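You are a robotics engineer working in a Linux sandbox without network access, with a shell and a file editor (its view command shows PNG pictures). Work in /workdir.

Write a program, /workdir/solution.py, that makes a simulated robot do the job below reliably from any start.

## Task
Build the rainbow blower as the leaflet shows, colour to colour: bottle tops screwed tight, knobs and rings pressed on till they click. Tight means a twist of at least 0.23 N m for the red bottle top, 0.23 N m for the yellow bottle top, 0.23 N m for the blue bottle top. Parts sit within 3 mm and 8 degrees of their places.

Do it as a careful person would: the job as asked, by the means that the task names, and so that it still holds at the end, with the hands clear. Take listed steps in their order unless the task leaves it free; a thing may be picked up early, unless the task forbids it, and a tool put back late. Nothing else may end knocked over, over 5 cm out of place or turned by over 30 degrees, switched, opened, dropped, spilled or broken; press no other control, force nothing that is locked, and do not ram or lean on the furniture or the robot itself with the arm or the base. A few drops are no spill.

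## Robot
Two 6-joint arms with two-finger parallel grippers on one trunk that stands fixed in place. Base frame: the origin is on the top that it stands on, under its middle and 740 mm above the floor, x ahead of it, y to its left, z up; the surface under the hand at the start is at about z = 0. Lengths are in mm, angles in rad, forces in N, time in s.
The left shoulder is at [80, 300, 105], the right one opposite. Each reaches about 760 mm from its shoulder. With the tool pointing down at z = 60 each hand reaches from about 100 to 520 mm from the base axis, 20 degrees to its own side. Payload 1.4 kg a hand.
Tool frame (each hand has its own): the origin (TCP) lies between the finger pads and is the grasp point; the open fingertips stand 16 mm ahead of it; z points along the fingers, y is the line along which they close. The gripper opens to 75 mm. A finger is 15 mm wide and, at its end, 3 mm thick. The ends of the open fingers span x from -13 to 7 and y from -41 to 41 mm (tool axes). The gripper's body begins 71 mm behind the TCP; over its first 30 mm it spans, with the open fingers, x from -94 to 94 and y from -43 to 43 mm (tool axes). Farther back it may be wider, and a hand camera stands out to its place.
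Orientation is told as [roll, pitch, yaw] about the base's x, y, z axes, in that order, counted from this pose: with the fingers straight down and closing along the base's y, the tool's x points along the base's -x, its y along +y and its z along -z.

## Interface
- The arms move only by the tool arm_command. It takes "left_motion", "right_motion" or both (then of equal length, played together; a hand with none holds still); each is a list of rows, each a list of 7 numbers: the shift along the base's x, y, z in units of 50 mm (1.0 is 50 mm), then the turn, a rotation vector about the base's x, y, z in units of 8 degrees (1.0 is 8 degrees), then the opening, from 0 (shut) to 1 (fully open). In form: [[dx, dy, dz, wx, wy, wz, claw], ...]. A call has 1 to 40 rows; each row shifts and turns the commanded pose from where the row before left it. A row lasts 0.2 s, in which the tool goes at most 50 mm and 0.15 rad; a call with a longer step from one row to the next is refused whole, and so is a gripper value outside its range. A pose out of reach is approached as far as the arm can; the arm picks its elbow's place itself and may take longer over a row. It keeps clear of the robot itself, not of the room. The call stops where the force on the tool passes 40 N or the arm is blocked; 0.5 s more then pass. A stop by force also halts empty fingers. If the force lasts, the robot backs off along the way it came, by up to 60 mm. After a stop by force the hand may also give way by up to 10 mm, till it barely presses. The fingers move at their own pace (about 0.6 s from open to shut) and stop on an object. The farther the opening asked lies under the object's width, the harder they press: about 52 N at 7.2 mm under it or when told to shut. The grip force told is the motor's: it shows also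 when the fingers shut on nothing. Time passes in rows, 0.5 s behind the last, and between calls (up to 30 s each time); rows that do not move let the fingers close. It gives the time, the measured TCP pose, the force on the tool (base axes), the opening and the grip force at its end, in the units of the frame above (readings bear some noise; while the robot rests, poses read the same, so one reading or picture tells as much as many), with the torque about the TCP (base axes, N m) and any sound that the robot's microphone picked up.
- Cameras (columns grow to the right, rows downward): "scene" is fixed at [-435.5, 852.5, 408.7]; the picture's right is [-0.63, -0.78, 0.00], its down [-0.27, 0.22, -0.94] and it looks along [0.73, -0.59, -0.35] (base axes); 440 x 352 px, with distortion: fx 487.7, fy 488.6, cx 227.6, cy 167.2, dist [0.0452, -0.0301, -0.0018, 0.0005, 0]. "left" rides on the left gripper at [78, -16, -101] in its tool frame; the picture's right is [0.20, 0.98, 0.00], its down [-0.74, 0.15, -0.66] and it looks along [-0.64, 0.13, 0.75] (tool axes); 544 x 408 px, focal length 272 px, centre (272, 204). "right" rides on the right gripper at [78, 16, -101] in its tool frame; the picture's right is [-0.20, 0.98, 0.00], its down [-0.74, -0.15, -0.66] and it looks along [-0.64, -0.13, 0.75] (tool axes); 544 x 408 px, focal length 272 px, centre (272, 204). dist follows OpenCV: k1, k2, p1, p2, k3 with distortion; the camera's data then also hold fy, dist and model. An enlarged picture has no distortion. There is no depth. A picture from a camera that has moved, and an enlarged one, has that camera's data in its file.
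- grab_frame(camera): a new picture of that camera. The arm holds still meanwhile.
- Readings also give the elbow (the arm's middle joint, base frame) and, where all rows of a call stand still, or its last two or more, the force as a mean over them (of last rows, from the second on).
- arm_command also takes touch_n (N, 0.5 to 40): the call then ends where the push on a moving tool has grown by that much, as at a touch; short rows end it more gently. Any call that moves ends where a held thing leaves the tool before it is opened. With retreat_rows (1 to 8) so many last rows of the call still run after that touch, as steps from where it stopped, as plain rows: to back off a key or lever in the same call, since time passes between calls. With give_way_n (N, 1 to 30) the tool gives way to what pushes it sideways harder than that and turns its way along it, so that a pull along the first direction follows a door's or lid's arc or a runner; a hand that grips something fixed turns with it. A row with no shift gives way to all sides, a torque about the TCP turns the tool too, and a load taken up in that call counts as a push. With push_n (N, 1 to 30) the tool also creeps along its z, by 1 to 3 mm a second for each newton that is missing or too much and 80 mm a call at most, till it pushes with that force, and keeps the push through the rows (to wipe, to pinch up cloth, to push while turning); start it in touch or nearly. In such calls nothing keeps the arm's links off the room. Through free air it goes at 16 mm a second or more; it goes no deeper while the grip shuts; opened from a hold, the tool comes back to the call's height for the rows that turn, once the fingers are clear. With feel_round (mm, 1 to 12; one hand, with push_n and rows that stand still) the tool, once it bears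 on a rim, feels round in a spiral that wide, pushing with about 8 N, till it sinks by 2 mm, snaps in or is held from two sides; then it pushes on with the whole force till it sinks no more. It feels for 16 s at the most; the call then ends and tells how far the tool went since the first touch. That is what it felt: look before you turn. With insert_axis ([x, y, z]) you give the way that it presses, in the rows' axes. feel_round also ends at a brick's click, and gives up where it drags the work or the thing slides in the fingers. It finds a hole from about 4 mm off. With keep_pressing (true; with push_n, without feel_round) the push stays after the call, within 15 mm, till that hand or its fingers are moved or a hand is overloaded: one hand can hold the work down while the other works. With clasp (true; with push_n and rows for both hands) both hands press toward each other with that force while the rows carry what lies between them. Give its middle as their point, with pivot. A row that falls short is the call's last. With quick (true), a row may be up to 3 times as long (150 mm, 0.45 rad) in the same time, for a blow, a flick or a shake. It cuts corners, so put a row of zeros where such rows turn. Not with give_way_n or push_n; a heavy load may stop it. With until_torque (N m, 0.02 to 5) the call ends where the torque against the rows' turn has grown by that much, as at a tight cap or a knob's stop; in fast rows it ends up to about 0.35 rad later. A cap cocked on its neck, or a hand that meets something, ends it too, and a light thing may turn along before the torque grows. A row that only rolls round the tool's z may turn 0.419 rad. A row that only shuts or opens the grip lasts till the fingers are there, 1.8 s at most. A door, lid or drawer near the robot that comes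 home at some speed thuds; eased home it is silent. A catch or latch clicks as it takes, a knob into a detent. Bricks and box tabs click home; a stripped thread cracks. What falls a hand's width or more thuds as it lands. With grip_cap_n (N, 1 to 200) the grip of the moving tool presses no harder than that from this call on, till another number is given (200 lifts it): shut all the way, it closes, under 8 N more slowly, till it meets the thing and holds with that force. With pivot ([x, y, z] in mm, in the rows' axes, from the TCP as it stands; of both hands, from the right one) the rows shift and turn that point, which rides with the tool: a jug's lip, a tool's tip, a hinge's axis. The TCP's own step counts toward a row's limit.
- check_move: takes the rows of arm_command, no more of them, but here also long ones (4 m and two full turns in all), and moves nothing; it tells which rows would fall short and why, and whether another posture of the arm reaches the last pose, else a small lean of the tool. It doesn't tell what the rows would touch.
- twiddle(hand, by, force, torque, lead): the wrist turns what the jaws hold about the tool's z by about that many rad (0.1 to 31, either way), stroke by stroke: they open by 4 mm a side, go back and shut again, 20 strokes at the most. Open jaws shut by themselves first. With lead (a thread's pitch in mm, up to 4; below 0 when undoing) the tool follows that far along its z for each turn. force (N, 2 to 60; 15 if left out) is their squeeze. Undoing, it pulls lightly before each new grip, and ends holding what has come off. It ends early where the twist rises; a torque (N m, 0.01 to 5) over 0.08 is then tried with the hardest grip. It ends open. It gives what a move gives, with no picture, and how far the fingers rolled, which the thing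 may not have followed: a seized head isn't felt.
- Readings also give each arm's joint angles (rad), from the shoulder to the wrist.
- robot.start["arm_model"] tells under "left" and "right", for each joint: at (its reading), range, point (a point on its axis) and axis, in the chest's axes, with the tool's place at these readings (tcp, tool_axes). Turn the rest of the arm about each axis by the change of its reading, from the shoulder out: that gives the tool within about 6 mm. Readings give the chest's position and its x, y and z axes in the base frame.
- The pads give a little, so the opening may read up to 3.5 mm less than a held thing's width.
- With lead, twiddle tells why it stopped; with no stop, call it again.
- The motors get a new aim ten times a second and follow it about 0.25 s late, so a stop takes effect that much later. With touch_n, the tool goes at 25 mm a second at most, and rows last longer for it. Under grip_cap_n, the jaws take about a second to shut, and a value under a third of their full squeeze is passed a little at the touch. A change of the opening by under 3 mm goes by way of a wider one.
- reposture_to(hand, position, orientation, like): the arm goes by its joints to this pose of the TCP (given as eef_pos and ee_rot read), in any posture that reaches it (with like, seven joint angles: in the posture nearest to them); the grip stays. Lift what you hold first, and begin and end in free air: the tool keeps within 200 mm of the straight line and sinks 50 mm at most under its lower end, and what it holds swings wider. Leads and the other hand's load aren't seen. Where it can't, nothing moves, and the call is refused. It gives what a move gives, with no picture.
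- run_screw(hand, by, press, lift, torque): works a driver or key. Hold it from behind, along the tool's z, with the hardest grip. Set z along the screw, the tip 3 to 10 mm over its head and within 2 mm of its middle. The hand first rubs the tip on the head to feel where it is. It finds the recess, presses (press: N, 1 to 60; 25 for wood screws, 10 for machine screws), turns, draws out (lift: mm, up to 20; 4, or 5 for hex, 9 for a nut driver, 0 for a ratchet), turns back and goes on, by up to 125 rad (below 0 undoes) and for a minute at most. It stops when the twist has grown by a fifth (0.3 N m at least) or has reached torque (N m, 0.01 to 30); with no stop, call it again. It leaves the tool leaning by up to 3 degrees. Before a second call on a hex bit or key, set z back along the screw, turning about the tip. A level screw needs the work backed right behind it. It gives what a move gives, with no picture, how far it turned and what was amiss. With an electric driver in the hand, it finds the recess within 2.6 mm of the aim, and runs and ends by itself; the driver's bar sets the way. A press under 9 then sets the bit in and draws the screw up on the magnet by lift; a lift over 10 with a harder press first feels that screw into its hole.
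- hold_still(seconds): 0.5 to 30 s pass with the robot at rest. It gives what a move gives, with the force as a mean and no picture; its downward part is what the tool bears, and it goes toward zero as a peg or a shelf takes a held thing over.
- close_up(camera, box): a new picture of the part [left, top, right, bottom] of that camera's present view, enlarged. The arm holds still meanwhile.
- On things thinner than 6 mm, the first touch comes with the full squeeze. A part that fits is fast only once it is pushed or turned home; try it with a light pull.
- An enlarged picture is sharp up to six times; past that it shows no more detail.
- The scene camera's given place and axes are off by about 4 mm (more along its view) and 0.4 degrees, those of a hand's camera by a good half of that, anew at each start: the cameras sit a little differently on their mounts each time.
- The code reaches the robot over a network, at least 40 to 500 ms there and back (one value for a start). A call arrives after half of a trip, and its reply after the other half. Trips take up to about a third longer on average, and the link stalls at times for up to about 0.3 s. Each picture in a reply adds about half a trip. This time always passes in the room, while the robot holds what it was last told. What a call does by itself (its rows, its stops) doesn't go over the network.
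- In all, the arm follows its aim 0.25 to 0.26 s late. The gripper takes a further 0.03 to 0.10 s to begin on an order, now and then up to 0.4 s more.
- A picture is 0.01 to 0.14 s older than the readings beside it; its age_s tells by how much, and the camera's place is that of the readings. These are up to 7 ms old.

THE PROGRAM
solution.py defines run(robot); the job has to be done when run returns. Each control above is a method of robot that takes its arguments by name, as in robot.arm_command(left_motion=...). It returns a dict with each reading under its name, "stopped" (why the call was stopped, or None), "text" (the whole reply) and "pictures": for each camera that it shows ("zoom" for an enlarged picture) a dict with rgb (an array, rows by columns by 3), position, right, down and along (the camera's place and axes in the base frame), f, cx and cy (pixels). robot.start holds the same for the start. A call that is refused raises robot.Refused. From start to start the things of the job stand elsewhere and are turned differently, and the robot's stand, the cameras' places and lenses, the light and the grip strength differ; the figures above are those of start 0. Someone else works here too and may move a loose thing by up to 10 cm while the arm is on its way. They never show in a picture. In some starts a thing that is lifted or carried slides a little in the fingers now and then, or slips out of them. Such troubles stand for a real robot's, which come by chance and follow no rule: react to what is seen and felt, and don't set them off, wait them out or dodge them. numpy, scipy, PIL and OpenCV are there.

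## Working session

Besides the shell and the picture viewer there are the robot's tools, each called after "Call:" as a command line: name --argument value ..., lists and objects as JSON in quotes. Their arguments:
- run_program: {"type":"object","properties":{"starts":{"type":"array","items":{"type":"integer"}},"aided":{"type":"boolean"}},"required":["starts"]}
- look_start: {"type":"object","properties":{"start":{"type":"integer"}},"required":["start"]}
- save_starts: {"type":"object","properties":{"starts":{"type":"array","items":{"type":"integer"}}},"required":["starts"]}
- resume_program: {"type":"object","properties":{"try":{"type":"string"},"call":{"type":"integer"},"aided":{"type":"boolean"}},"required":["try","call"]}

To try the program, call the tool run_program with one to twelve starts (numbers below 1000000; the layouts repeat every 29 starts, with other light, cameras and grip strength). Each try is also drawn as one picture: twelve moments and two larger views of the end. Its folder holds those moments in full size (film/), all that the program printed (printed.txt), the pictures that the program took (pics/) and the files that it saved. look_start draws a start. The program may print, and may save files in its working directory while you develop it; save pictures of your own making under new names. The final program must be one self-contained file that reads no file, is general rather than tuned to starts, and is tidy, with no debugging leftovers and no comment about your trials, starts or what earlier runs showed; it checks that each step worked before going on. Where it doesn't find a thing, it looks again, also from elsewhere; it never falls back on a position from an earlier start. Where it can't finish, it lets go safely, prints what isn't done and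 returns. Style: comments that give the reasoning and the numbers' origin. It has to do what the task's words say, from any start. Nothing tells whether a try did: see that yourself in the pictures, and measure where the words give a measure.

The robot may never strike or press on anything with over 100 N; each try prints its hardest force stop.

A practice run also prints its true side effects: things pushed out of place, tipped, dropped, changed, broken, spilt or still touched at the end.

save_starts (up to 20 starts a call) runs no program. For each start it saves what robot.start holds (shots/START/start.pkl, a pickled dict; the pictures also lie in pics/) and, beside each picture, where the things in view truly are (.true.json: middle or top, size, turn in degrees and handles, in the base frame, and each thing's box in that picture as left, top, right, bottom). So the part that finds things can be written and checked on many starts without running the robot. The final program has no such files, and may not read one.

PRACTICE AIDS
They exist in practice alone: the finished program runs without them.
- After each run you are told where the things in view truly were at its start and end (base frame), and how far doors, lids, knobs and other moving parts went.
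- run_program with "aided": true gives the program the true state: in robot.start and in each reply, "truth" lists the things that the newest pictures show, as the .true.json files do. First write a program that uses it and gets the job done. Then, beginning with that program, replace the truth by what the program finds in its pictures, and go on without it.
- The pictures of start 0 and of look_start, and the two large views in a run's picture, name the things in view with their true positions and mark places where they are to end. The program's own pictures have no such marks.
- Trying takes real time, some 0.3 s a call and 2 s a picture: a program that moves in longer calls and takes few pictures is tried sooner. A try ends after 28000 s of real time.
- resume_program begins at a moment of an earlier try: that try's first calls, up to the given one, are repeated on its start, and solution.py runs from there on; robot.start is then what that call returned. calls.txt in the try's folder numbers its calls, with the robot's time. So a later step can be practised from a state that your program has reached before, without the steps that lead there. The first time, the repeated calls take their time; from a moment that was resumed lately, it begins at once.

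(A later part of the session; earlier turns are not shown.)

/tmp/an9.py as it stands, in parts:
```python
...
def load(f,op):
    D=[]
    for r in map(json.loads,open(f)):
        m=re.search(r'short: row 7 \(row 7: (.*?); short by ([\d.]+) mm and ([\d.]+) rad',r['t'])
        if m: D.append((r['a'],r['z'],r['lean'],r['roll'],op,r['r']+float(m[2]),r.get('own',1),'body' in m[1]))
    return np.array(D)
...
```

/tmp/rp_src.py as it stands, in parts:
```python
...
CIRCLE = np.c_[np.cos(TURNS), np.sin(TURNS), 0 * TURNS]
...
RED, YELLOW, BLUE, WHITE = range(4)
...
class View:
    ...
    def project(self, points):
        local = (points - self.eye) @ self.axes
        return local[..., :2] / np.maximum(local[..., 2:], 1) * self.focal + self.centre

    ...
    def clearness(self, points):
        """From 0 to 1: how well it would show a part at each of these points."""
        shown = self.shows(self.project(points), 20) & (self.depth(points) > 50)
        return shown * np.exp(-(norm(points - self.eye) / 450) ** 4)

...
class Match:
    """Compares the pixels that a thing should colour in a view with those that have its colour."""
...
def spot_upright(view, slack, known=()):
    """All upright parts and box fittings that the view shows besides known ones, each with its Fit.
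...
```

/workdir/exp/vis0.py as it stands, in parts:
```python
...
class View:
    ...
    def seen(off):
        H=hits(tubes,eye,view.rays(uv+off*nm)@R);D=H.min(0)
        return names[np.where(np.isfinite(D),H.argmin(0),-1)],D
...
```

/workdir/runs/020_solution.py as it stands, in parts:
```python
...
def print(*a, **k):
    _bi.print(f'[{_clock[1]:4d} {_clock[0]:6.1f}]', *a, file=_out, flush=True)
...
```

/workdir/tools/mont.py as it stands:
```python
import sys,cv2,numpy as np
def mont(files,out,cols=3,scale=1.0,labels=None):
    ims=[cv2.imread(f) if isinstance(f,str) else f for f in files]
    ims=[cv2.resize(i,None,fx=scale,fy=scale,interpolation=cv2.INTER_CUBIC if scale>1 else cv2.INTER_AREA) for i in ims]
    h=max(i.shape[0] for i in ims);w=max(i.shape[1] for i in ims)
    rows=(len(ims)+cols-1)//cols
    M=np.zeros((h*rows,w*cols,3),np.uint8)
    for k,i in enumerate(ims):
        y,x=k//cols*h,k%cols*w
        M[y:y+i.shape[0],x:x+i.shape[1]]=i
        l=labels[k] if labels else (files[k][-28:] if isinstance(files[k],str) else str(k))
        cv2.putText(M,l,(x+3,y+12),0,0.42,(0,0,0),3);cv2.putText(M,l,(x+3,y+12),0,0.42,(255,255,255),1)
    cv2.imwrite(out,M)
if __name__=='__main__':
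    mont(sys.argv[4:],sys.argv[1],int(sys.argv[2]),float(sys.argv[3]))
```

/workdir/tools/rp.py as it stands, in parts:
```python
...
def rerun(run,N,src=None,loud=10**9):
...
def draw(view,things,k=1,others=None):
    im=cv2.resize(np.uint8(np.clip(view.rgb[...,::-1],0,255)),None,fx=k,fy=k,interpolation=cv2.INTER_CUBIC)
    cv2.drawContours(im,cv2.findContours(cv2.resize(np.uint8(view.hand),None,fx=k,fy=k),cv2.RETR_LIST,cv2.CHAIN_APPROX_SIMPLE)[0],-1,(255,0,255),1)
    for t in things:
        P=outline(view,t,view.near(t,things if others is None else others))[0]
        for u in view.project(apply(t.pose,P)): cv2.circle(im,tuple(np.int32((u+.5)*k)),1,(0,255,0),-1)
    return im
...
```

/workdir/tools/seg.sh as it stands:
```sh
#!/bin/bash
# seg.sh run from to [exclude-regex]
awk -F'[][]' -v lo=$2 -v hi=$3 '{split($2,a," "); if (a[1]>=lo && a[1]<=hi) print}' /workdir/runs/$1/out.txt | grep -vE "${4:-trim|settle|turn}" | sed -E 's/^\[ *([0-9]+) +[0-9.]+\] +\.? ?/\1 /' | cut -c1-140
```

```bash
cd /workdir; grep -h anyhow runs/020_start*/out.txt /dev/null -H | sed -E 's/runs.020_//; s/.out.txt//' | cut -c1-175; cat runs/020_start6/printed.txt | tail -5 | cut -c1-400
```

```text
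start0:[  49   80.4]   . anyhow yellow clamp ring [(0.12, 105, 35), (0.12, 60, 26), (0.12, 60, 26), (0.11, 90, 30), (0.11, 90, 30)] [[-0.49, 0.84, -0.25], [318.91, 73.39, 34.6
start0:[  52   85.6]   . anyhow yellow clamp ring [(0.16, 2, 1), (0.13, 104, 35), (0.11, 140, 36), (0.11, 30, 15), (0.11, 90, 30)] [[0.03, 0.01, 1.0], [332.55, 106.79, 1.25]]
start0:[  58  100.4]   . anyhow yellow clamp ring [(0.1, 86, 30), (0.1, 140, 36), (0.09, 30, 15), (0.09, 105, 35), (0.09, 140, 36)] [[0.42, 0.91, 0.06], [304.38, 77.61, 29.89]
start0:[  63  114.8]   . anyhow yellow clamp ring [(1.97, 0, 1), (1.04, 30, 4), (1.0, 55, 11), (0.96, 28, 4), (0.94, 29, 10)] [[0.0, -0.0, 1.0], [65.55, 480.44, 0.64]]
start0:[ 351  483.2]   . anyhow yellow bottle top [(1.95, 80, 13), (1.93, 80, 13), (1.93, 80, 13), (1.9, 80, 13), (1.88, 100, 35)] [[0.87, 0.45, 0.18], [121.31, 24.25, 13.07]]
start0:[ 636  906.2]   . anyhow yellow terry pad [(2.04, 2, 1), (2.03, 2, 1), (2.03, 2, 1), (2.03, 2, 1), (2.03, 2, 1)] [[-0.03, -0.02, 1.0], [420.85, -127.68, 1.45]]
start11:[ 644  894.6]   . anyhow red terry pad [(2.04, 2, 1), (2.04, 2, 2), (2.04, 2, 2), (2.04, 2, 2), (2.04, 2, 2)] [[-0.0, 0.04, 1.0], [264.93, -201.56, 1.24]]
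start12:[ 165  232.4]   . anyhow check valve [(1.82, 1, -4), (1.82, 1, -3), (1.64, 4, 2), (1.53, 7, 3), (1.52, 8, 3)] [[0.01, 0.01, 1.0], [515.87, 17.76, -3.86]]
start12:[ 454  707.6]   . anyhow blue bottle top [(1.99, 1, 0), (1.99, 0, -1), (1.58, 167, 86), (1.57, 167, 86), (1.54, 166, 84)] [[0.01, -0.0, 1.0], [534.02, -174.75, -0.46]]
start13:[ 595  814.2]   . anyhow red terry pad [(2.03, 1, 1), (2.03, 1, 1), (2.03, 1, 1), (2.03, 1, 1), (2.03, 1, 1)] [[0.02, 0.01, 1.0], [258.5, -309.05, 1.21]]
start15:[  49   91.8]   . anyhow red bottle top [(1.98, 90, 21), (1.98, 90, 20), (1.88, 90, 20), (1.85, 89, 22), (1.42, 98, 35)] [[-0.57, -0.82, -0.0], [392.39, 40.27, 21.5]]
start15:[  50   91.8]   . anyhow yellow clamp ring [(0.11, 106, 34), (0.11, 105, 35), (0.1, 90, 30), (0.1, 90, 30), (0.1, 90, 30)] [[0.84, 0.48, -0.27], [261.24, -65.74, 34.34
start15:[  53  102.5]   . anyhow yellow clamp ring [(0.11, 90, 30), (0.09, 90, 30), (0.09, 106, 34), (0.09, 90, 30), (0.09, 60, 26)] [[1.0, 0.0, 0.0], [256.37, -60.28, 30.25]]
start15:[  56  109.8]   . anyhow yellow clamp ring [(0.09, 60, 26), (0.09, 105, 35), (0.08, 88, 30), (0.08, 90, 30), (0.08, 60, 26)] [[-0.75, -0.43, 0.5], [274.84, -56.95, 26.
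start15:[  60  121.6]   . anyhow yellow clamp ring [(1.74, 1, 1), (1.04, 34, 11), (1.01, 144, 29), (0.96, 31, 11), (0.96, 53, 10)] [[0.0, -0.01, 1.0], [48.54, 488.61, 0.85]]
start19:[ 712  960.8]   . anyhow yellow clamp ring [(1.97, 1, 0), (1.49, 179, 21), (1.3, 86, 16), (0.98, 97, 18), (0.9, 91, 16)] [[0.0, 0.01, 1.0], [76.62, -78.06, -0.22]]
start4:[ 467  666.9]   . anyhow blue bottle top [(1.88, 100, 37), (1.85, 101, 38), (1.82, 100, 37), (1.81, 80, 16), (0.49, 141, 75)] [[0.99, 0.01, -0.17], [442.89, -68.24, 37.
start4:[ 518  749.3]   . anyhow blue bottle top [(1.94, 180, 81), (1.92, 179, 80), (1.92, 179, 80), (1.92, 179, 80), (1.9, 179, 80)] [[0.0, -0.01, -1.0], [163.39, 37.23, 80.65
start6:[ 382  468.3]   . anyhow yellow bottle top [(1.87, 101, 38), (1.86, 79, 19), (1.86, 79, 13), (1.51, 105, 43), (1.4, 89, 28)] [[0.05, 0.98, -0.19], [313.82, -304.86, 37.
start6:[ 408  508.7]   . anyhow yellow bottle top [(1.25, 161, 73), (0.99, 16, -8), (0.98, 28, 5), (0.72, 163, 81), (0.68, 133, 85)] [[0.22, -0.25, -0.94], [156.3, -54.18, 73.
start6:[ 409  508.7]   . anyhow yellow bottle top [(1.86, 100, 41), (1.19, 84, 37), (1.01, 69, 14), (0.94, 65, 15), (0.63, 135, 81)] [[-0.18, -0.97, -0.18], [180.32, 7.55, 41.
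start6:[ 437  558.1]   . anyhow yellow bottle top [(1.92, 179, 80), (1.9, 179, 80), (1.89, 179, 79), (1.85, 179, 80), (1.24, 0, -45)] [[0.01, 0.01, -1.0], [283.15, -145.18, 79
start8:[  55   91.7]   . anyhow yellow bottle top [(1.01, 119, 74), (0.58, 73, 11), (0.56, 71, 21), (0.55, 77, 18), (0.35, 103, 36)] [[0.86, 0.12, -0.49], [338.93, 151.8, 74.2
start8:[  58   96.8]   . anyhow yellow bottle top [(0.94, 99, 52), (0.9, 80, 34), (0.74, 77, 18), (0.7, 91, 43), (0.6, 121, 68)] [[0.98, -0.12, -0.16], [339.85, 161.34, 51.6]]
start8:[  61  102.3]   . anyhow yellow bottle top [(0.96, 80, 34), (0.96, 99, 52), (0.77, 76, 16), (0.66, 89, 44), (0.6, 124, 70)] [[-0.97, 0.15, 0.18], [455.99, 144.76, 33.88
start8:[  62  102.3]   . anyhow yellow bottle top [(1.38, 32, 3), (1.37, 32, 3), (1.04, 149, 104), (0.5, 148, 84), (0.43, 155, 83)] [[-0.52, 0.02, 0.85], [407.77, 156.03, 3.34
start8:[ 173  230.7]   . anyhow check valve [(1.65, 1, -9), (1.65, 2, -8), (1.19, 50, 11), (1.15, 50, 12), (0.97, 52, 23)] [[0.02, 0.02, 1.0], [152.33, 288.55, -8.6]]
start8:[ 235  306.3]   . anyhow check valve [(1.59, 2, -9), (1.18, 50, 11), (1.12, 50, 14), (0.95, 52, 22), (0.91, 12, -15)] [[0.02, 0.02, 1.0], [153.42, 288.96, -9.21]]
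start8:[ 346  447.7]   . anyhow yellow bottle top [(1.79, 33, 6), (1.78, 33, 6), (1.77, 33, 6), (1.55, 149, 84), (1.4, 147, 110)] [[-0.55, 0.03, 0.83], [406.67, 158.59, 5.72]]
red knob: the red knob sits 7 mm and 3 degrees off | yellow bottle: the yellow bottle top is not where it was | yellow bottle: the yellow bottle top is not where it was | yellow bottle: the yellow bottle top is not where it was | yellow bottle: neither arm can get it to its place | yellow bottle: ne
real 985 cpu 62 sim 750 calls 567
```

```bash
cd /workdir && python3 tools/mont.py view/a.png 3 0.85 runs/020_start0/p0351.png runs/020_start15/p0049.png runs/020_start4/p0467.png runs/020_start6/p0382.png runs/020_start6/p0409.png runs/020_start6/p0437.png runs/020_start8/p0055.png runs/020_start8/p0062.png runs/020_start8/p0346.png
```

```text
(no output)
```

View /workdir/view/a.png

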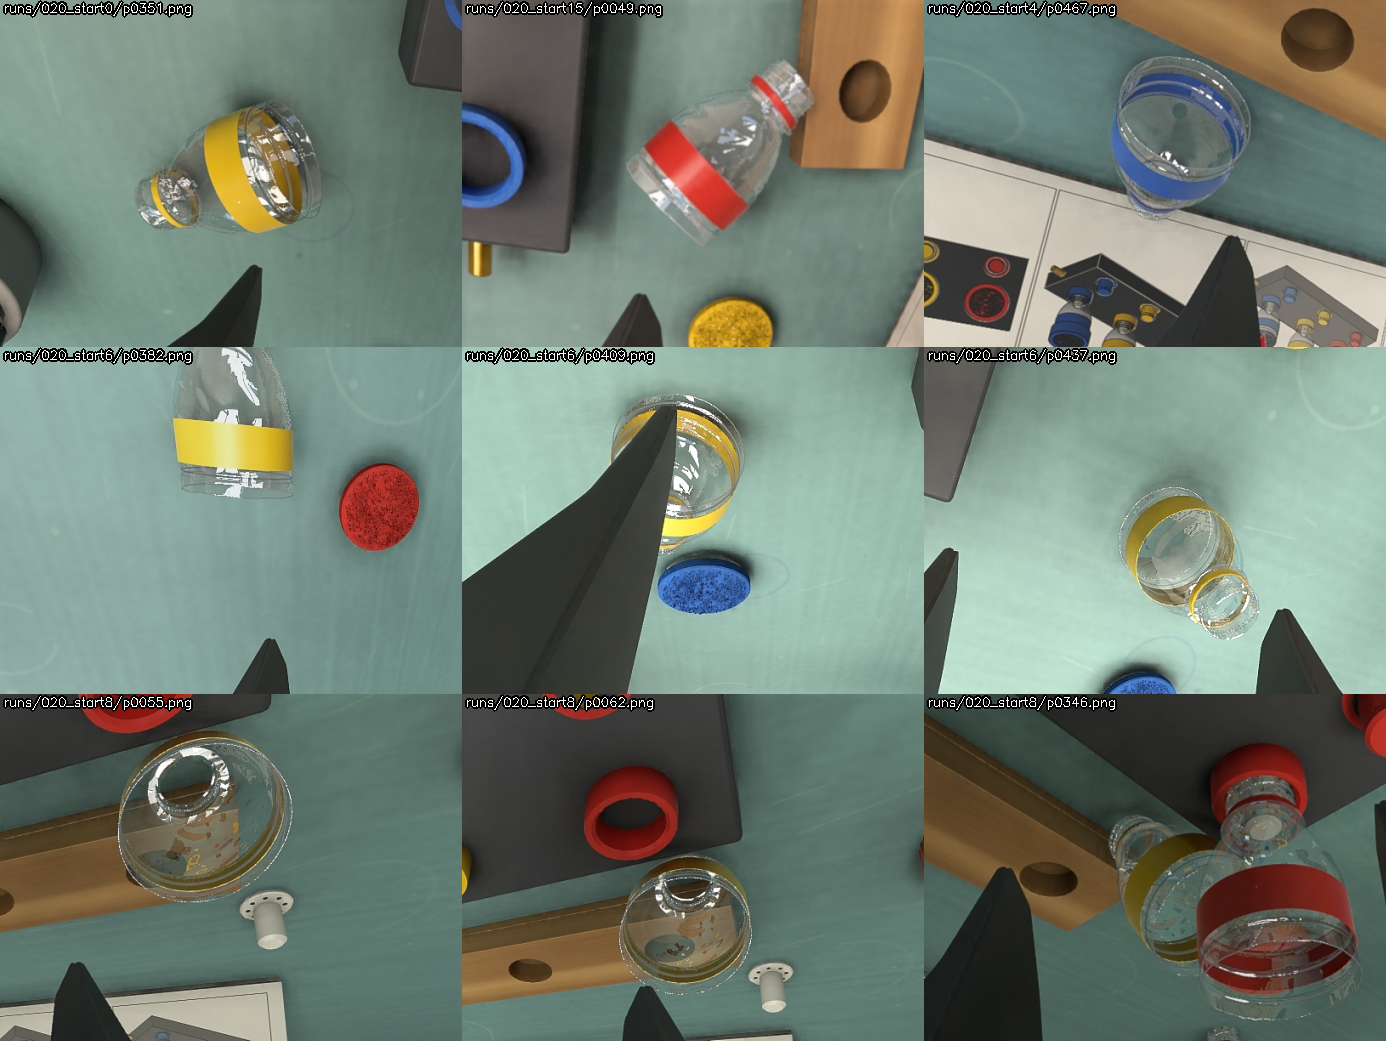

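```bash
cd /workdir && for s in 3 21; do echo "== $s"; grep -E "map|TROUBLE|STEP|choose|Not done" runs/020_start$s/out.txt | cut -c1-600 | head -24; done; tools/seg.sh 020_start3 46 64 xxx; cat tools/plans.py
```

```text
== 3
[  46   70.2]   . map 15 ['blue clamp ring [383. 232.   0.]', 'check valve [492. 111.  -0.]', 'check valve [212. 238.   0.]', 'check valve [216. 153.   0.]', 'red clamp ring [375.  84.  -0.]', 'yellow bottle top [ 456. -395.   -0.]', 'blue bottle top [ 518. -162.   -0.]', 'red terry pad [ 161. -378.    0.]', 'yellow clamp ring [139. -44.   0.]', 'red knob [  73. -244.    0.]', 'yellow terry pad [ 352. -379.   -0.]', 'yellow knob [ 526. -477.   -0.]', 'blue terry pad [ 207. -464.    0.]', 'blue knob [ 314. -538.   -0.]', 'red bottle top [ 135. -184.    1.]']
[  46   70.2]   . STEP knob red
[  46   70.2] TROUBLE red knob: neither arm can get it to its place
[  46   70.2] TROUBLE red knob: neither arm can get it to its place
[  46   70.2] TROUBLE red knob: neither arm can get it to its place
[  46   70.2] TROUBLE red knob: neither arm can get it to its place
[  46   70.2]   . STEP knob yellow
[  46   70.2]   . choose 4.21 right 15 [526.36, -476.75, -0.04] None
[  60   89.7] TROUBLE yellow knob: the right hand is held up short of its aim
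[  61   90.7]   . choose 4.56 right 15 [526.36, -476.75, -0.04] None
[  90  120.1]   . STEP knob blue
[  90  120.1]   . choose 4.25 right 15 [313.65, -537.74, -0.08] None
[ 139  163.7]   . STEP knob red
[ 139  163.7] TROUBLE red knob: neither arm can get it to its place
[ 139  163.7] TROUBLE red knob: neither arm can get it to its place
[ 139  163.7] TROUBLE red knob: neither arm can get it to its place
[ 139  163.7] TROUBLE red knob: neither arm can get it to its place
[ 140  165.9] Not done: red knob, red valve, yellow valve, blue valve, red bottle, yellow bottle, blue bottle, red pad, yellow pad, blue pad, red ring, yellow ring, blue ring
== 21
[  52   90.7]   . map 15 ['red clamp ring [318. 391.  -0.]', 'blue bottle top [510. 140.  -0.]', 'check valve [421. 279.  -0.]', 'check valve [396. 374.  -0.]', 'check valve [198. 283.  -0.]', 'yellow clamp ring [298. 279.   0.]', 'red bottle top [399.  67.   6.]', 'red terry pad [ 338. -169.    0.]', 'yellow bottle top [526.  -2.   0.]', 'yellow knob [500. -87.  -0.]', 'blue terry pad [ 158. -178.    0.]', 'yellow terry pad [ 320. -277.    0.]', 'blue knob [  56. -181.   -0.]', 'blue clamp ring [162. 400.  -0.]', 'red knob [ 233. -166.   -0.]']
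[  52   90.7]   . STEP knob red
[  52   90.7]   . choose 5.18 right 15 [232.63, -165.86, -0.06] None
[  78  127.3]   . STEP knob yellow
[  78  127.3]   . choose 4.9 right 15 [499.93, -86.71, -0.1] None
[ 115  177.1]   . STEP knob blue
[ 115  177.1] TROUBLE blue knob: neither arm can get it to its place
[ 116  179.5] TROUBLE blue knob: neither arm can get it to its place
[ 116  179.5] TROUBLE blue knob: neither arm can get it to its place
[ 116  179.5] TROUBLE blue knob: neither arm can get it to its place
[ 117  183.4]   . STEP knob blue
[ 117  183.4] TROUBLE blue knob: neither arm can get it to its place
[ 117  183.4] TROUBLE blue knob: neither arm can get it to its place
[ 117  183.4] TROUBLE blue knob: neither arm can get it to its place
[ 117  183.4] TROUBLE blue knob: neither arm can get it to its place
[ 117  183.4] Not done: blue knob, red valve, yellow valve, blue valve, red bottle, yellow bottle, blue bottle, red pad, yellow pad, blue pad, red ring, yellow ring, blue ring
46 map 15 ['blue clamp ring [383. 232.   0.]', 'check valve [492. 111.  -0.]', 'check valve [212. 238.   0.]', 'check valve [216. 153.   0.]
46 STEP knob red
46 TROUBLE red knob: neither arm can get it to its place
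46 TROUBLE red knob: neither arm can get it to its place
46 TROUBLE red knob: neither arm can get it to its place
46 TROUBLE red knob: neither arm can get it to its place
46 STEP knob yellow
46 choose 4.21 right 15 [526.36, -476.75, -0.04] None
49 sight yellow knob 0.88 140 [0.39, 0.49, 0.65, 0.27, 0.08, 0.0]
50 settle [2.43, 0.59, 1.07]
50 trim [2.43, 0.59]
52 sight yellow knob 0.86 134 [0.83, 0.51, 0.34, 0.15, -0.25, -0.0]
53 settle [1.97, 0.12, 3.59]
55 settle [-1.96, 0.39, -4.23]
56 settle [-0.36, -0.07, 1.61]
58 settle [-2.38, 0.86, -2.57]
58 trim [-2.38, 0.86]
59 trim [2.49, -0.83]
60 trim [-1.22, 0.63]
60 TROUBLE yellow knob: the right hand is held up short of its aim
61 choose 4.56 right 15 [526.36, -476.75, -0.04] None
64 sight yellow knob 0.88 140 [0.55, -0.41, 1.14, 0.19, 0.19, 0.0]
"""Offline: does every part of every known layout have a plan? python3 tools/plans.py starts..."""
exec(open('/workdir/tools/lib.py').read())
import time
_n=note
def note(*a): pass
def world_for(st):
    S=pickle.load(open(f'/workdir/shots/{st}/start.pkl','rb'));B=Builder(Fake(S));W=B.world
    T={}
    for c in ['scene','left','right']:
        for t in json.load(open(f'/workdir/shots/{st}/pics/000_{c}.true.json'))['things']: T[(t['name'],tuple(t['centre']))]=t
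    T=list(T.values());TT=truth_things(T)
    W.box=[t for t in TT if t.kind=='box'][0];W.parts=[t for t in TT if t.kind!='box'];W.sides=(-720,720);W.unsure=np.zeros(3)
    W.furniture=[Solid(shift(*t['centre'][:2],10.5)@about(Z,t['yaw']*DEG),(t['size'][0]/2+2,t['size'][1]/2+2,10.5)) for t in T if 'holder' in t['name']]
    for t in W.parts:
        if t.t['tilt']>5: t.pose=t.lying(t.t['tilt']*DEG,t.t['yaw']*DEG,np.r_[t.t['centre'][:2],0])
    for a in W.arms: a.read=viewpoint(a,*PARKED)
    return B
if __name__=='__main__':
  for st in sys.argv[1:]:
    B=world_for(st);W=B.world;out=[];t0=time.time()
    for kind in KINDS:
        for colour in COLOURS:
            try:
                part,move=B.choose(kind,colour)
                out.append('%s%d:%.0f%s%d%s'%(kind[0],colour,move.cost,move.arm.side[0],lean_of(move.grasp)/DEG,'' if move.relay is None else 'R'))
                part.seat=seat_for(kind,colour,SEATS[kind].home);part.fast=True;W.move_box(W.box.pose)
            except Trouble as t: out.append(f'{kind}{colour}:**{str(t)[:9]}**')
    print(st,' '.join(out),round(time.time()-t0),flush=True)
```

```bash
cd /workdir && cat > /tmp/d2.py <<'EOF'
exec(open('/workdir/tools/rp.py').read())
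ims=[];labs=[]
for run,N,P in (('020_start3',46,[73,-244,10]),('020_start21',52,[56,-181,10])):
    B=rerun(run,N)
    print([(t['name'],t['centre'],t['tilt']) for t in B.R.L[N-1]['truth'] if 'knob' in t['name']])
    vs=sorted(B.world.views,key=lambda v:-v.clearness(np.array([P],float))[0])[:2]
    for v in vs: ims.append(draw(v,[p for p in B.world.parts if p.kind=='knob']));labs.append(f'{run} {v.n}')
mont(ims,'/workdir/view/a.png',2,1.2,labs)
EOF
python3 /tmp/d2.py | cut -c1-300; grep -h "choose" runs/015_start3/out.txt | head -3; cat exp/*.py | grep -n "def " | head; ls exp
```

```text
TROUBLE red knob: neither arm can get it to its place
TROUBLE red knob: neither arm can get it to its place
TROUBLE red knob: neither arm can get it to its place
TROUBLE red knob: neither arm can get it to its place
[('yellow tap knob', [525.0, -475.0, 10.0], 0), ('blue tap knob', [313.0, -536.0, 10.0], 0)]
[('red tap knob', [233.0, -166.0, 10.0], 0), ('yellow tap knob', [499.0, -87.0, 10.0], 0), ('blue tap knob', [56.0, -181.0, 10.0], 0)]
[  52   83.3]   . choose 4.2 right 15 [526.44, -476.92, -0.03] None
5:def rv(v): return Rot.from_rotvec(v).as_matrix()
6:def lg(R): return Rot.from_matrix(R).as_rotvec()
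8:def orient(side,p,q6=0,tilt=0):
12:    def __init__(s,robot):
15:    def pose(s,h):
17:    def call(s,name,tag='',**k):
25:    def go(s,h,p,R=None,claw=None,speed=40,rest=1,tag='',**k):
33:    def show(s,h,tag=''):
37:    def pic(s,h,tag=''): return s.call('grab_frame',tag=tag,camera=h)
100:def mk(side,sw,r,z,lean,roll):
base.py
bot.py
bot2.py
dims.py
e1.py
e2.py
fric.py
kin0.py
mk.sh
selfc.py
selfc2.py
selfc3.py
stiff.py
stiff2.py
surv.py
truecal.py
vis0.py
```

View /workdir/view/a.png

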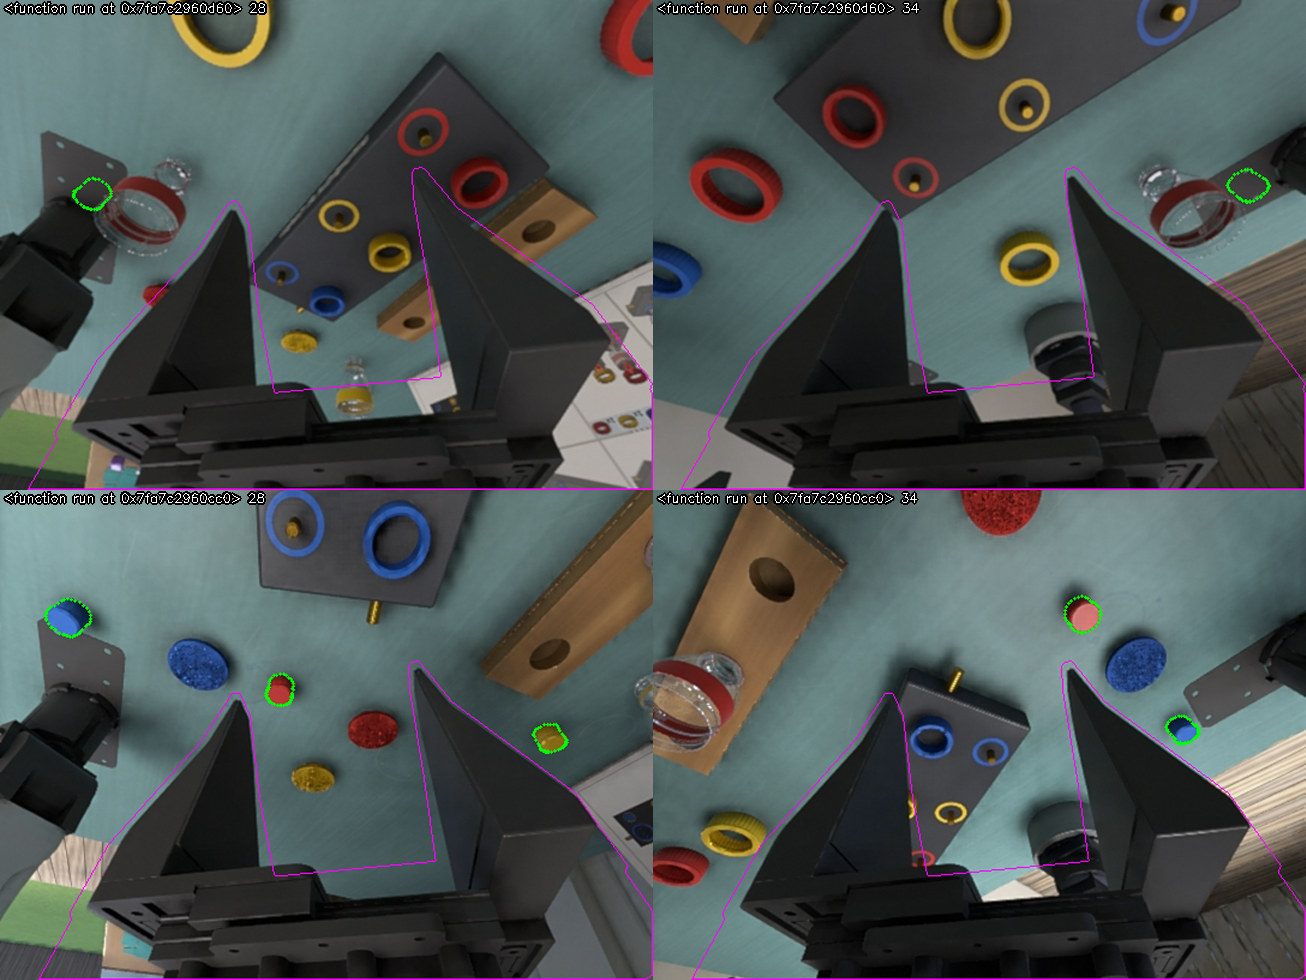

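```bash
cd /workdir && cat > /tmp/d2.py <<'EOF'
exec(open('/workdir/tools/rp.py').read())
ims=[];labs=[]
B=rerun('020_start3',46)
print({(t['name'],tuple(t['centre'])) for r in B.R.L for t in r.get('truth') or [] if 'red' in t['name']})
for v in B.world.views:
    for t,f in spot_upright(v,6):
        if t.kind=='knob' and t.colour==RED:
            print(v.n,t.place,f.support,f.count,Match(v,t).score,Match(v,t).shown); ims.append(draw(v,[t]));labs.append(str(v.n))
for v in B.world.views:
    P=np.array([[562,-330,10.]])
mont(ims,'/workdir/view/a.png',2,1.2,labs)
EOF
python3 /tmp/d2.py | cut -c1-300|tail -8; python3 - <<'EOF'
import json
for c in ['scene','left','right']:
  for t in json.load(open(f'/workdir/shots/3/pics/000_{c}.true.json'))['things']:
    if 'red tap' in t['name']: print(t)
EOF
```

```text
TROUBLE red knob: neither arm can get it to its place
TROUBLE red knob: neither arm can get it to its place
TROUBLE red knob: neither arm can get it to its place
TROUBLE red knob: neither arm can get it to its place
{('red terry pad', (160.0, -377.0, 7.0)), ('red tap knob', (54.0, -515.0, 10.0)), ('red clamp ring', (375.0, 84.0, 11.0)), ('red bottle top', (135.0, -182.0, 42.0))}
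14 [  72.79 -243.39    0.07] 0.6428571428571429 27 0.7090909090909091 0.7772020725388601
36 [357.59  84.18   0.18] 0.5714285714285714 24 0.7373737373737373 0.7205882352941176
```

View /workdir/view/a.png

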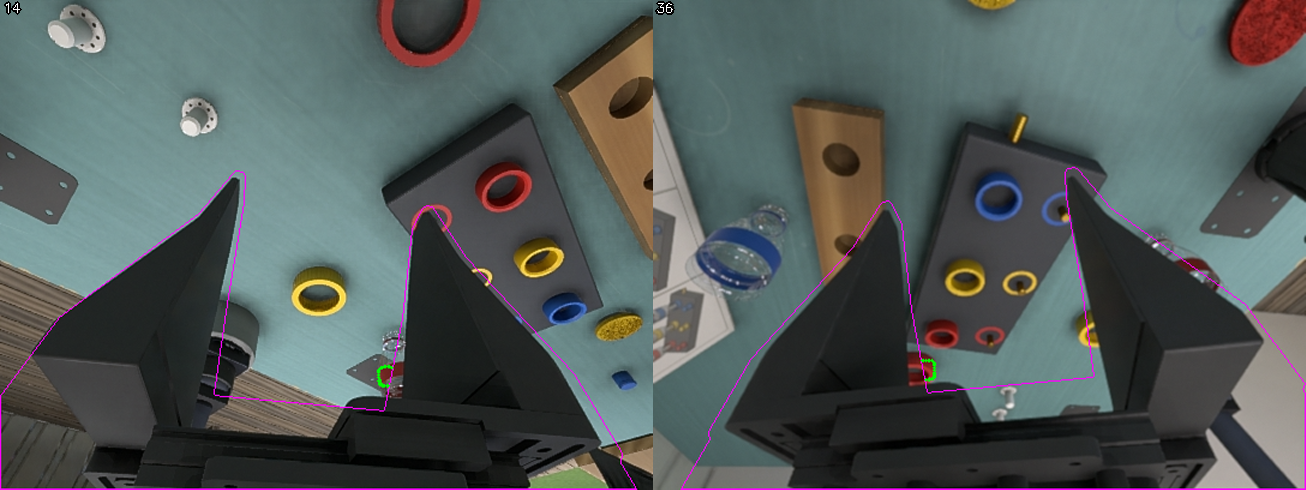

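```bash
cd /workdir && python3 - <<'EOF'
import cv2,sys
sys.path.insert(0,'tools')
from mont import mont
a=cv2.imread('shots/21/pics/000_scene.png');a=cv2.resize(a,None,fx=1.5,fy=1.5,interpolation=cv2.INTER_CUBIC)
mont([a,'runs/020_start0/p0344.png','runs/020_start21/p0034.png','runs/020_start21/p0030.png'],'view/a.png',2,1.0)
EOF
cat exp/selfc3.py | head -60; cat tools/lib.py
```

```text
def run(robot):
    arm = Arm(robot, 'left'); rng = np.random.default_rng(3); n = 0
    arm.set_fingers(36); arm.set_fingers(36)
    f = open('probe.jsonl', 'w')
    while n < 800:
        own = n % 2
        base = np.array([60, 300 if own else -300, 0.])
        a = rng.uniform(-100, 100) * DEG if own else rng.uniform(10, 100) * DEG
        z, lean, roll = rng.choice([20., 20., 35., 75.]), rng.uniform(-25, 42) * DEG, rng.uniform(-180, 180) * DEG
        rs = np.array([220, 190, 160, 130, 100, 70, 50.])
        poses = shift(*base) @ about(Z, a) @ shift(rs, 0, z) @ about(Z, roll) @ about(Y, -lean)
        q = joints_for('left', poses)
        ok = np.cumprod(joint_room(q) > 0.02) > 0
        if ok.sum() < 5: continue
        q = q[ok]
        up = joints_for('left', shift(z=70) @ poses[0])
        if joint_room(up) < 0.01: up = q[0]
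        P = hand_pose('left', np.vstack([np.linspace(arm.read, up, 6), q[:1], q[-1:]]))
        rows = [s + [36 / 75] for s in (gap(P[:-1], P[1:]) / np.repeat([ROW_SHIFT, ROW_TURN], 3)).tolist()]
        t = robot._r.check_move(left_motion=rows)['text']; n += 1
        f.write(_json.dumps(dict(own=own, a=a, z=z, lean=lean, roll=roll, op=arm.opening, r=rs[ok][-1], t=t)) + '\n'); f.flush()
import glob,json,pickle,sys
sys.path.insert(0,'/workdir/tools')
exec(compile(''.join(open(f).read() for f in sorted(glob.glob('/workdir/src/*.py'))),'/tmp/all.py','exec'))
open('/tmp/all.py','w').write(''.join(open(f).read() for f in sorted(glob.glob('/workdir/src/*.py'))))
from mont import mont
np.set_printoptions(precision=2,suppress=True,linewidth=170)
def note(*a): print('  .', *[np.round(x, 2).tolist() if isinstance(x, np.ndarray) else round(x, 2) if isinstance(x, float) else x for x in a])
class Fake:
    def __init__(s,start): s.start=start
def load_run(d):
    L=[json.loads(l) for l in open(d+'/log.jsonl')]
    return pickle.load(open(d+'/start.pkl','rb')),L
def picture(d,r):
    p=dict(list(r['pics'].values())[0]);p['rgb']=cv2.imread(f"{d}/p{r['n']:04d}.png")[...,::-1];return p
KIND={'tap knob':'knob','check valve':'valve','bottle top':'bottle','terry pad':'pad','clamp ring':'ring'}
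def truth_things(T):
    out=[]
    for t in T:
        n=t['name'];c=np.array(t['centre'])
        if n=='air box':
            out.append(Thing('box',None,shift(c[0],c[1],0)@about(Z,t['yaw']*DEG)@shift(-10,22,0)));continue
        for k,v in KIND.items():
            if n.endswith(k):
                th=Thing(v,COLOUR_NAMES.index(n.split()[0]) if v!='valve' else WHITE,shift(c[0],c[1],t['foot_top_z'][0]));th.t=t;out.append(th)
    return out
def all_truth(s,L):
    T={}
    for r in [s]+L:
        for t in r.get('truth') or []: T[(t['name'],tuple(t['centre']))]=t
    return list(T.values())
def draw(view,things,k=1,others=None):
    im=cv2.resize(np.uint8(np.clip(view.rgb[...,::-1],0,255)),None,fx=k,fy=k,interpolation=cv2.INTER_CUBIC)
    cv2.drawContours(im,cv2.findContours(cv2.resize(np.uint8(view.hand),None,fx=k,fy=k),cv2.RETR_LIST,cv2.CHAIN_APPROX_SIMPLE)[0],-1,(255,0,255),1)
    for t in things:
        P=outline(view,t,view.near(t,things if others is None else others))[0]
        for u in view.project(apply(t.pose,P)): cv2.circle(im,tuple(np.int32((u+.5)*k)),0 if k<2 else 1,(0,255,0),-1)
        if len(P): cv2.putText(im,t.kind,tuple(np.int32(view.project(t.place)*k)),0,.4,(255,255,255))
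    return im
def replay(d):
    s,L=load_run(d);A={k:Arm(Fake(s),k) for k in FOOT};V=[];whole={}
    for r in L:
        if 'left_eef_pos' in r:
            for a in A.values(): a.take_readings(r)
        if r['call'] in('grab_frame','close_up'):
            side=r['args']['camera']
            v=View(A[side],picture(d,r),whole[side] if r['call']=='close_up' else None);v.n=r['n'];v.truth=r.get('truth');V.append(v)
            if r['call']=='grab_frame': whole[side]=v
    return s,L,A,V
```

View /workdir/view/a.png

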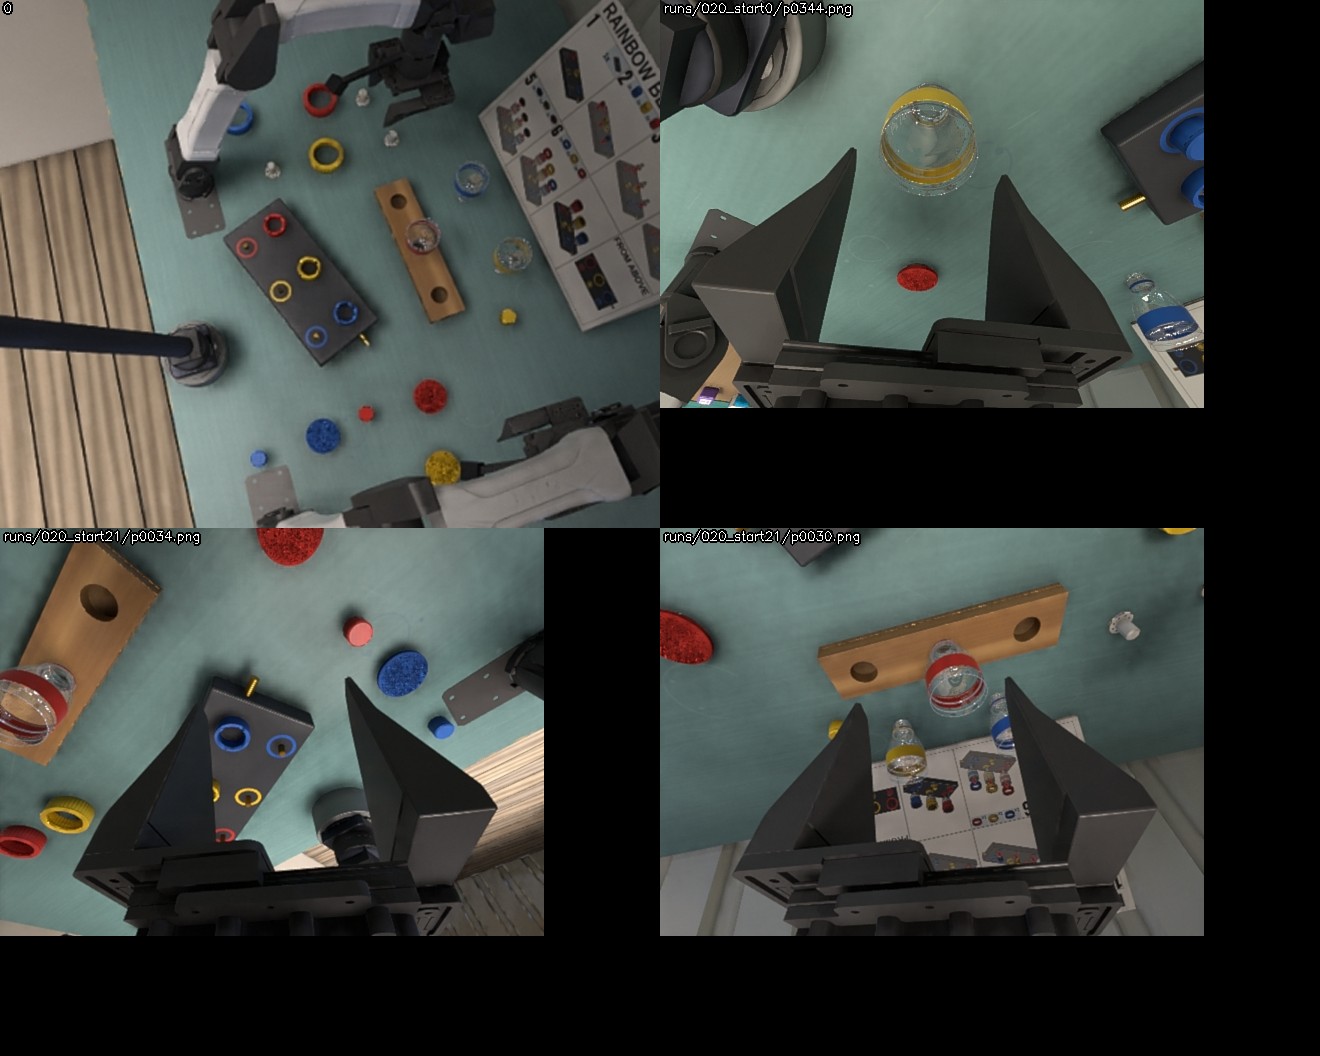

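```bash
cd /workdir && cat > /tmp/d2.py <<'EOF'
exec(open('/workdir/tools/rp.py').read())
ims=[];labs=[]
for rn,N in (('020_start21',52),('020_start0',348)):
  B=rerun(rn,N)
  P=np.array([[0,0,30.],[0,0,100],[0,0,150]])
  vs=[v for v in B.seen.values() if v.focal<300]
  vs=sorted(vs,key=lambda v:-v.clearness(P).sum())[:3]
  for v in vs:
    k=2;im=draw(v,[],k)
    for r,z,c in ((48,0,(0,255,0)),(48,30,(0,255,0)),(48,60,(0,255,255)),(30,60,(0,0,255)),(30,100,(0,0,255)),(20,100,(255,255,0)),(20,140,(255,255,0)),(20,180,(255,255,0))):
        for u in v.project(CIRCLE*r+[0,0,z]): cv2.circle(im,tuple(np.int32((u+.5)*k)),1,c,-1)
    c=np.int32(np.clip(v.project(np.array([0,0,70.]))*k-230,0,np.array(im.shape[1::-1])-460))
    ims.append(im[c[1]:c[1]+460,c[0]:c[0]+460]);labs.append(str(v.n))
mont(ims,'/workdir/view/a.png',3,1,labs)
EOF
python3 /tmp/d2.py | cut -c1-300|tail -3
```

```text
TROUBLE yellow bottle: the yellow bottle top is not where it was
```

View /workdir/view/a.png

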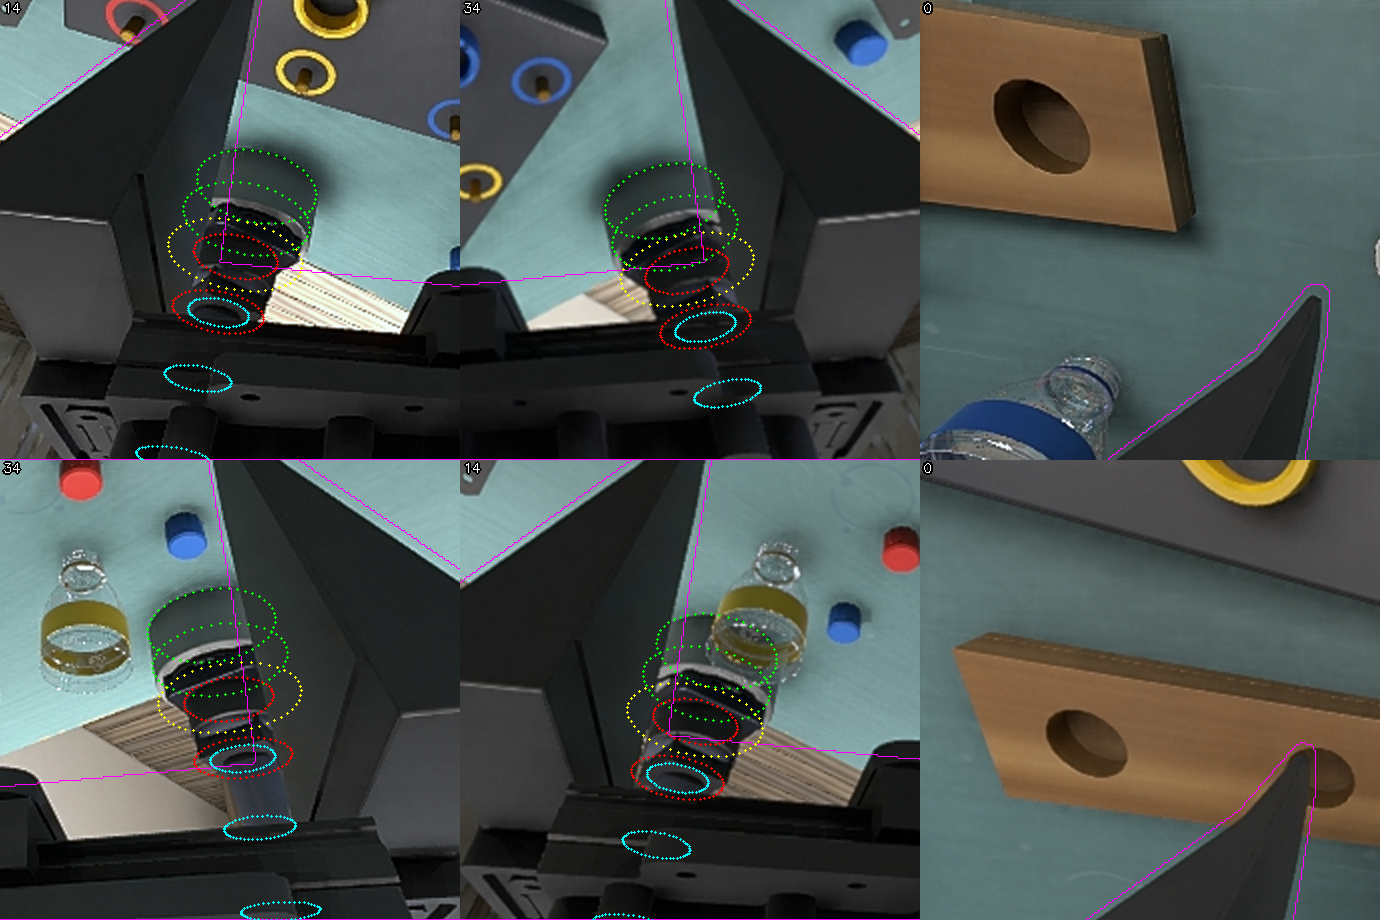

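```bash
cd /workdir && f=$(ls runs/*/probe.jsonl | tail -1); echo $f; python3 - $f <<'EOF'
import json,sys,re,collections
L=[json.loads(l) for l in open(sys.argv[1])]
C=collections.Counter(re.sub(r'-?\d+(\.\d+)?','N',r['t']) for r in L)
for k,v in C.most_common(8): print(v,k[:420],'\n')
EOF
grep -h "held up short" -B9 runs/020_start{12,15,19,8}/out.txt | sed -E 's/^\[ *([0-9]+) +[0-9.]+\] +\.? ?/\1 /' | cut -c1-110
```

```text
runs/019_start15/probe.jsonl
532 left hand would fall short: row N (row N: the arm would meet the robot's body; short by N mm and N rad; no clear posture reaches the last pose from here) 

113 left hand would fall short: row N (row N: the arm would meet the other arm; short by N mm and N rad; no clear posture reaches the last pose from here) 

46 left hand would fall short: row N, N (row N: the arm would meet the robot's body; short by N mm and N rad; no clear posture reaches the last pose from here) 

46 left hand would fall short: row N, N, N (row N: the arm would meet the robot's body; short by N mm and N rad; no clear posture reaches the last pose from here) 

27 left hand would fall short: row N (row N: the arm would meet the other arm; short by N mm and N rad; no clear posture reaches the last pose from here; it does with the tool turned by [N, N, N] rad about the base axes) 

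18 left hand would fall short: row N (row N: the arm would meet the robot's body; short by N mm and N rad; no clear posture reaches the last pose from here; it does with the tool turned by [N, N, N] rad about the base axes) 

13 every row is in reach 

2 left hand would fall short: row N, N, N (row N: the arm would meet the other arm; short by N mm and N rad; no clear posture reaches the last pose from here; it does with the tool turned by [N, N, N] rad about the base axes) 

197 STEP valve blue
197 choose 7.87 right 38 [92.24, 182.93, 0.01] None
201 sight check valve 0.84 165 [0.12, 7.02, -0.2, -0.08, -0.34, 0.0]
202 settle [-0.85, 4.79, -18.29]
203 settle [-0.85, 4.88, -18.19]
204 settle [-0.85, 4.88, -18.09]
205 settle [-0.76, 4.88, -17.99]
205 trim [-0.76, 4.88]
206 trim [-0.09, 1.01]
206 TROUBLE blue valve: the right hand is held up short of its aim
--
254 choose 8.85 left 0 [131.37, 255.38, 0.04] None
257 sight check valve 0.95 204 [0.74, 0.33, -1.54, 0.05, 0.29, 0.0]
258 settle [-4.28, 1.27, -27.4]
259 settle [-4.19, 1.27, -27.4]
260 settle [-4.19, 1.27, -27.4]
261 settle [-4.09, 1.27, -27.39]
261 trim [-4.09, 1.27]
262 trim [-4.09, 1.27]
263 trim [-4.09, 1.27]
264 TROUBLE blue valve: the left hand is held up short of its aim
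265 choose 12.85 left 0 [131.37, 255.38, 0.04] None
268 sight check valve 1.0 64 [-0.16, 0.23, -0.11, -0.0, -0.01, -0.0]
269 settle [-9.25, 0.6, -14.46]
270 settle [-9.25, 0.6, -14.46]
271 settle [-9.15, 0.6, -14.35]
272 settle [-9.15, 0.6, -14.35]
272 trim [-9.15, 0.6]
273 trim [-9.15, 0.6]
274 trim [-9.06, 0.61]
275 TROUBLE blue valve: the left hand is held up short of its aim
--
236 box 0.91 193 [-2.47, -1.2, 0.39, 0.39, -0.2, -0.25]
236 off [0.43, 4.23, 49.03] 1.52
237 settle [-0.44, 1.75, 7.05]
239 settle [1.48, 1.36, 4.02]
241 settle [2.19, 0.33, 4.0]
243 settle [1.74, 2.17, 9.41]
243 trim [1.74, 2.17]
244 trim [0.95, 1.4]
245 trim [0.3, -0.04]
245 TROUBLE red bottle: the right hand is held up short of its aim
--
208 choose 7.6 left 0 [152.33, 288.55, -8.6] None
211 sight check valve 0.92 199 [-3.44, -4.75, 3.57, 0.26, -0.38, 0.0]
212 settle [-3.21, -4.51, -17.96]
213 settle [-3.11, -4.51, -17.95]
214 settle [-3.01, -4.52, -17.95]
215 settle [-3.01, -4.52, -17.95]
215 trim [-3.01, -4.52]
216 trim [-3.01, -4.52]
217 trim [-3.01, -4.52]
218 TROUBLE blue valve: the left hand is held up short of its aim
218 choose 9.69 left 0 [152.33, 288.55, -8.6] None
221 sight check valve 0.86 181 [-4.21, -10.35, 2.19, 0.52, -0.75, 0.0]
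222 settle [-13.78, -11.86, -29.07]
223 settle [-13.76, -11.97, -28.94]
224 settle [-13.66, -11.96, -28.94]
225 settle [-13.67, -12.07, -28.84]
225 trim [-13.67, -12.07]
226 trim [-13.66, -12.07]
227 trim [-13.66, -12.07]
228 TROUBLE blue valve: the left hand is held up short of its aim
--
303 sight red bottle top 1.0 139 [-0.06, 0.29, -0.0, 0.15, 0.05, -0.0]
303 box 0.87 137 [-0.71, -0.41, 1.17, 0.24, -0.28, -0.2]
303 off [-0.72, -0.17, 33.28] 0.58
304 settle [0.65, -0.4, 5.49]
306 settle [1.3, 1.4, 4.04]
308 settle [0.99, 0.75, 5.03]
310 settle [1.32, -0.1, 4.72]
310 trim [1.32, -0.1]
311 trim [0.21, -0.04]
311 TROUBLE red bottle: the right hand is held up short of its aim
```

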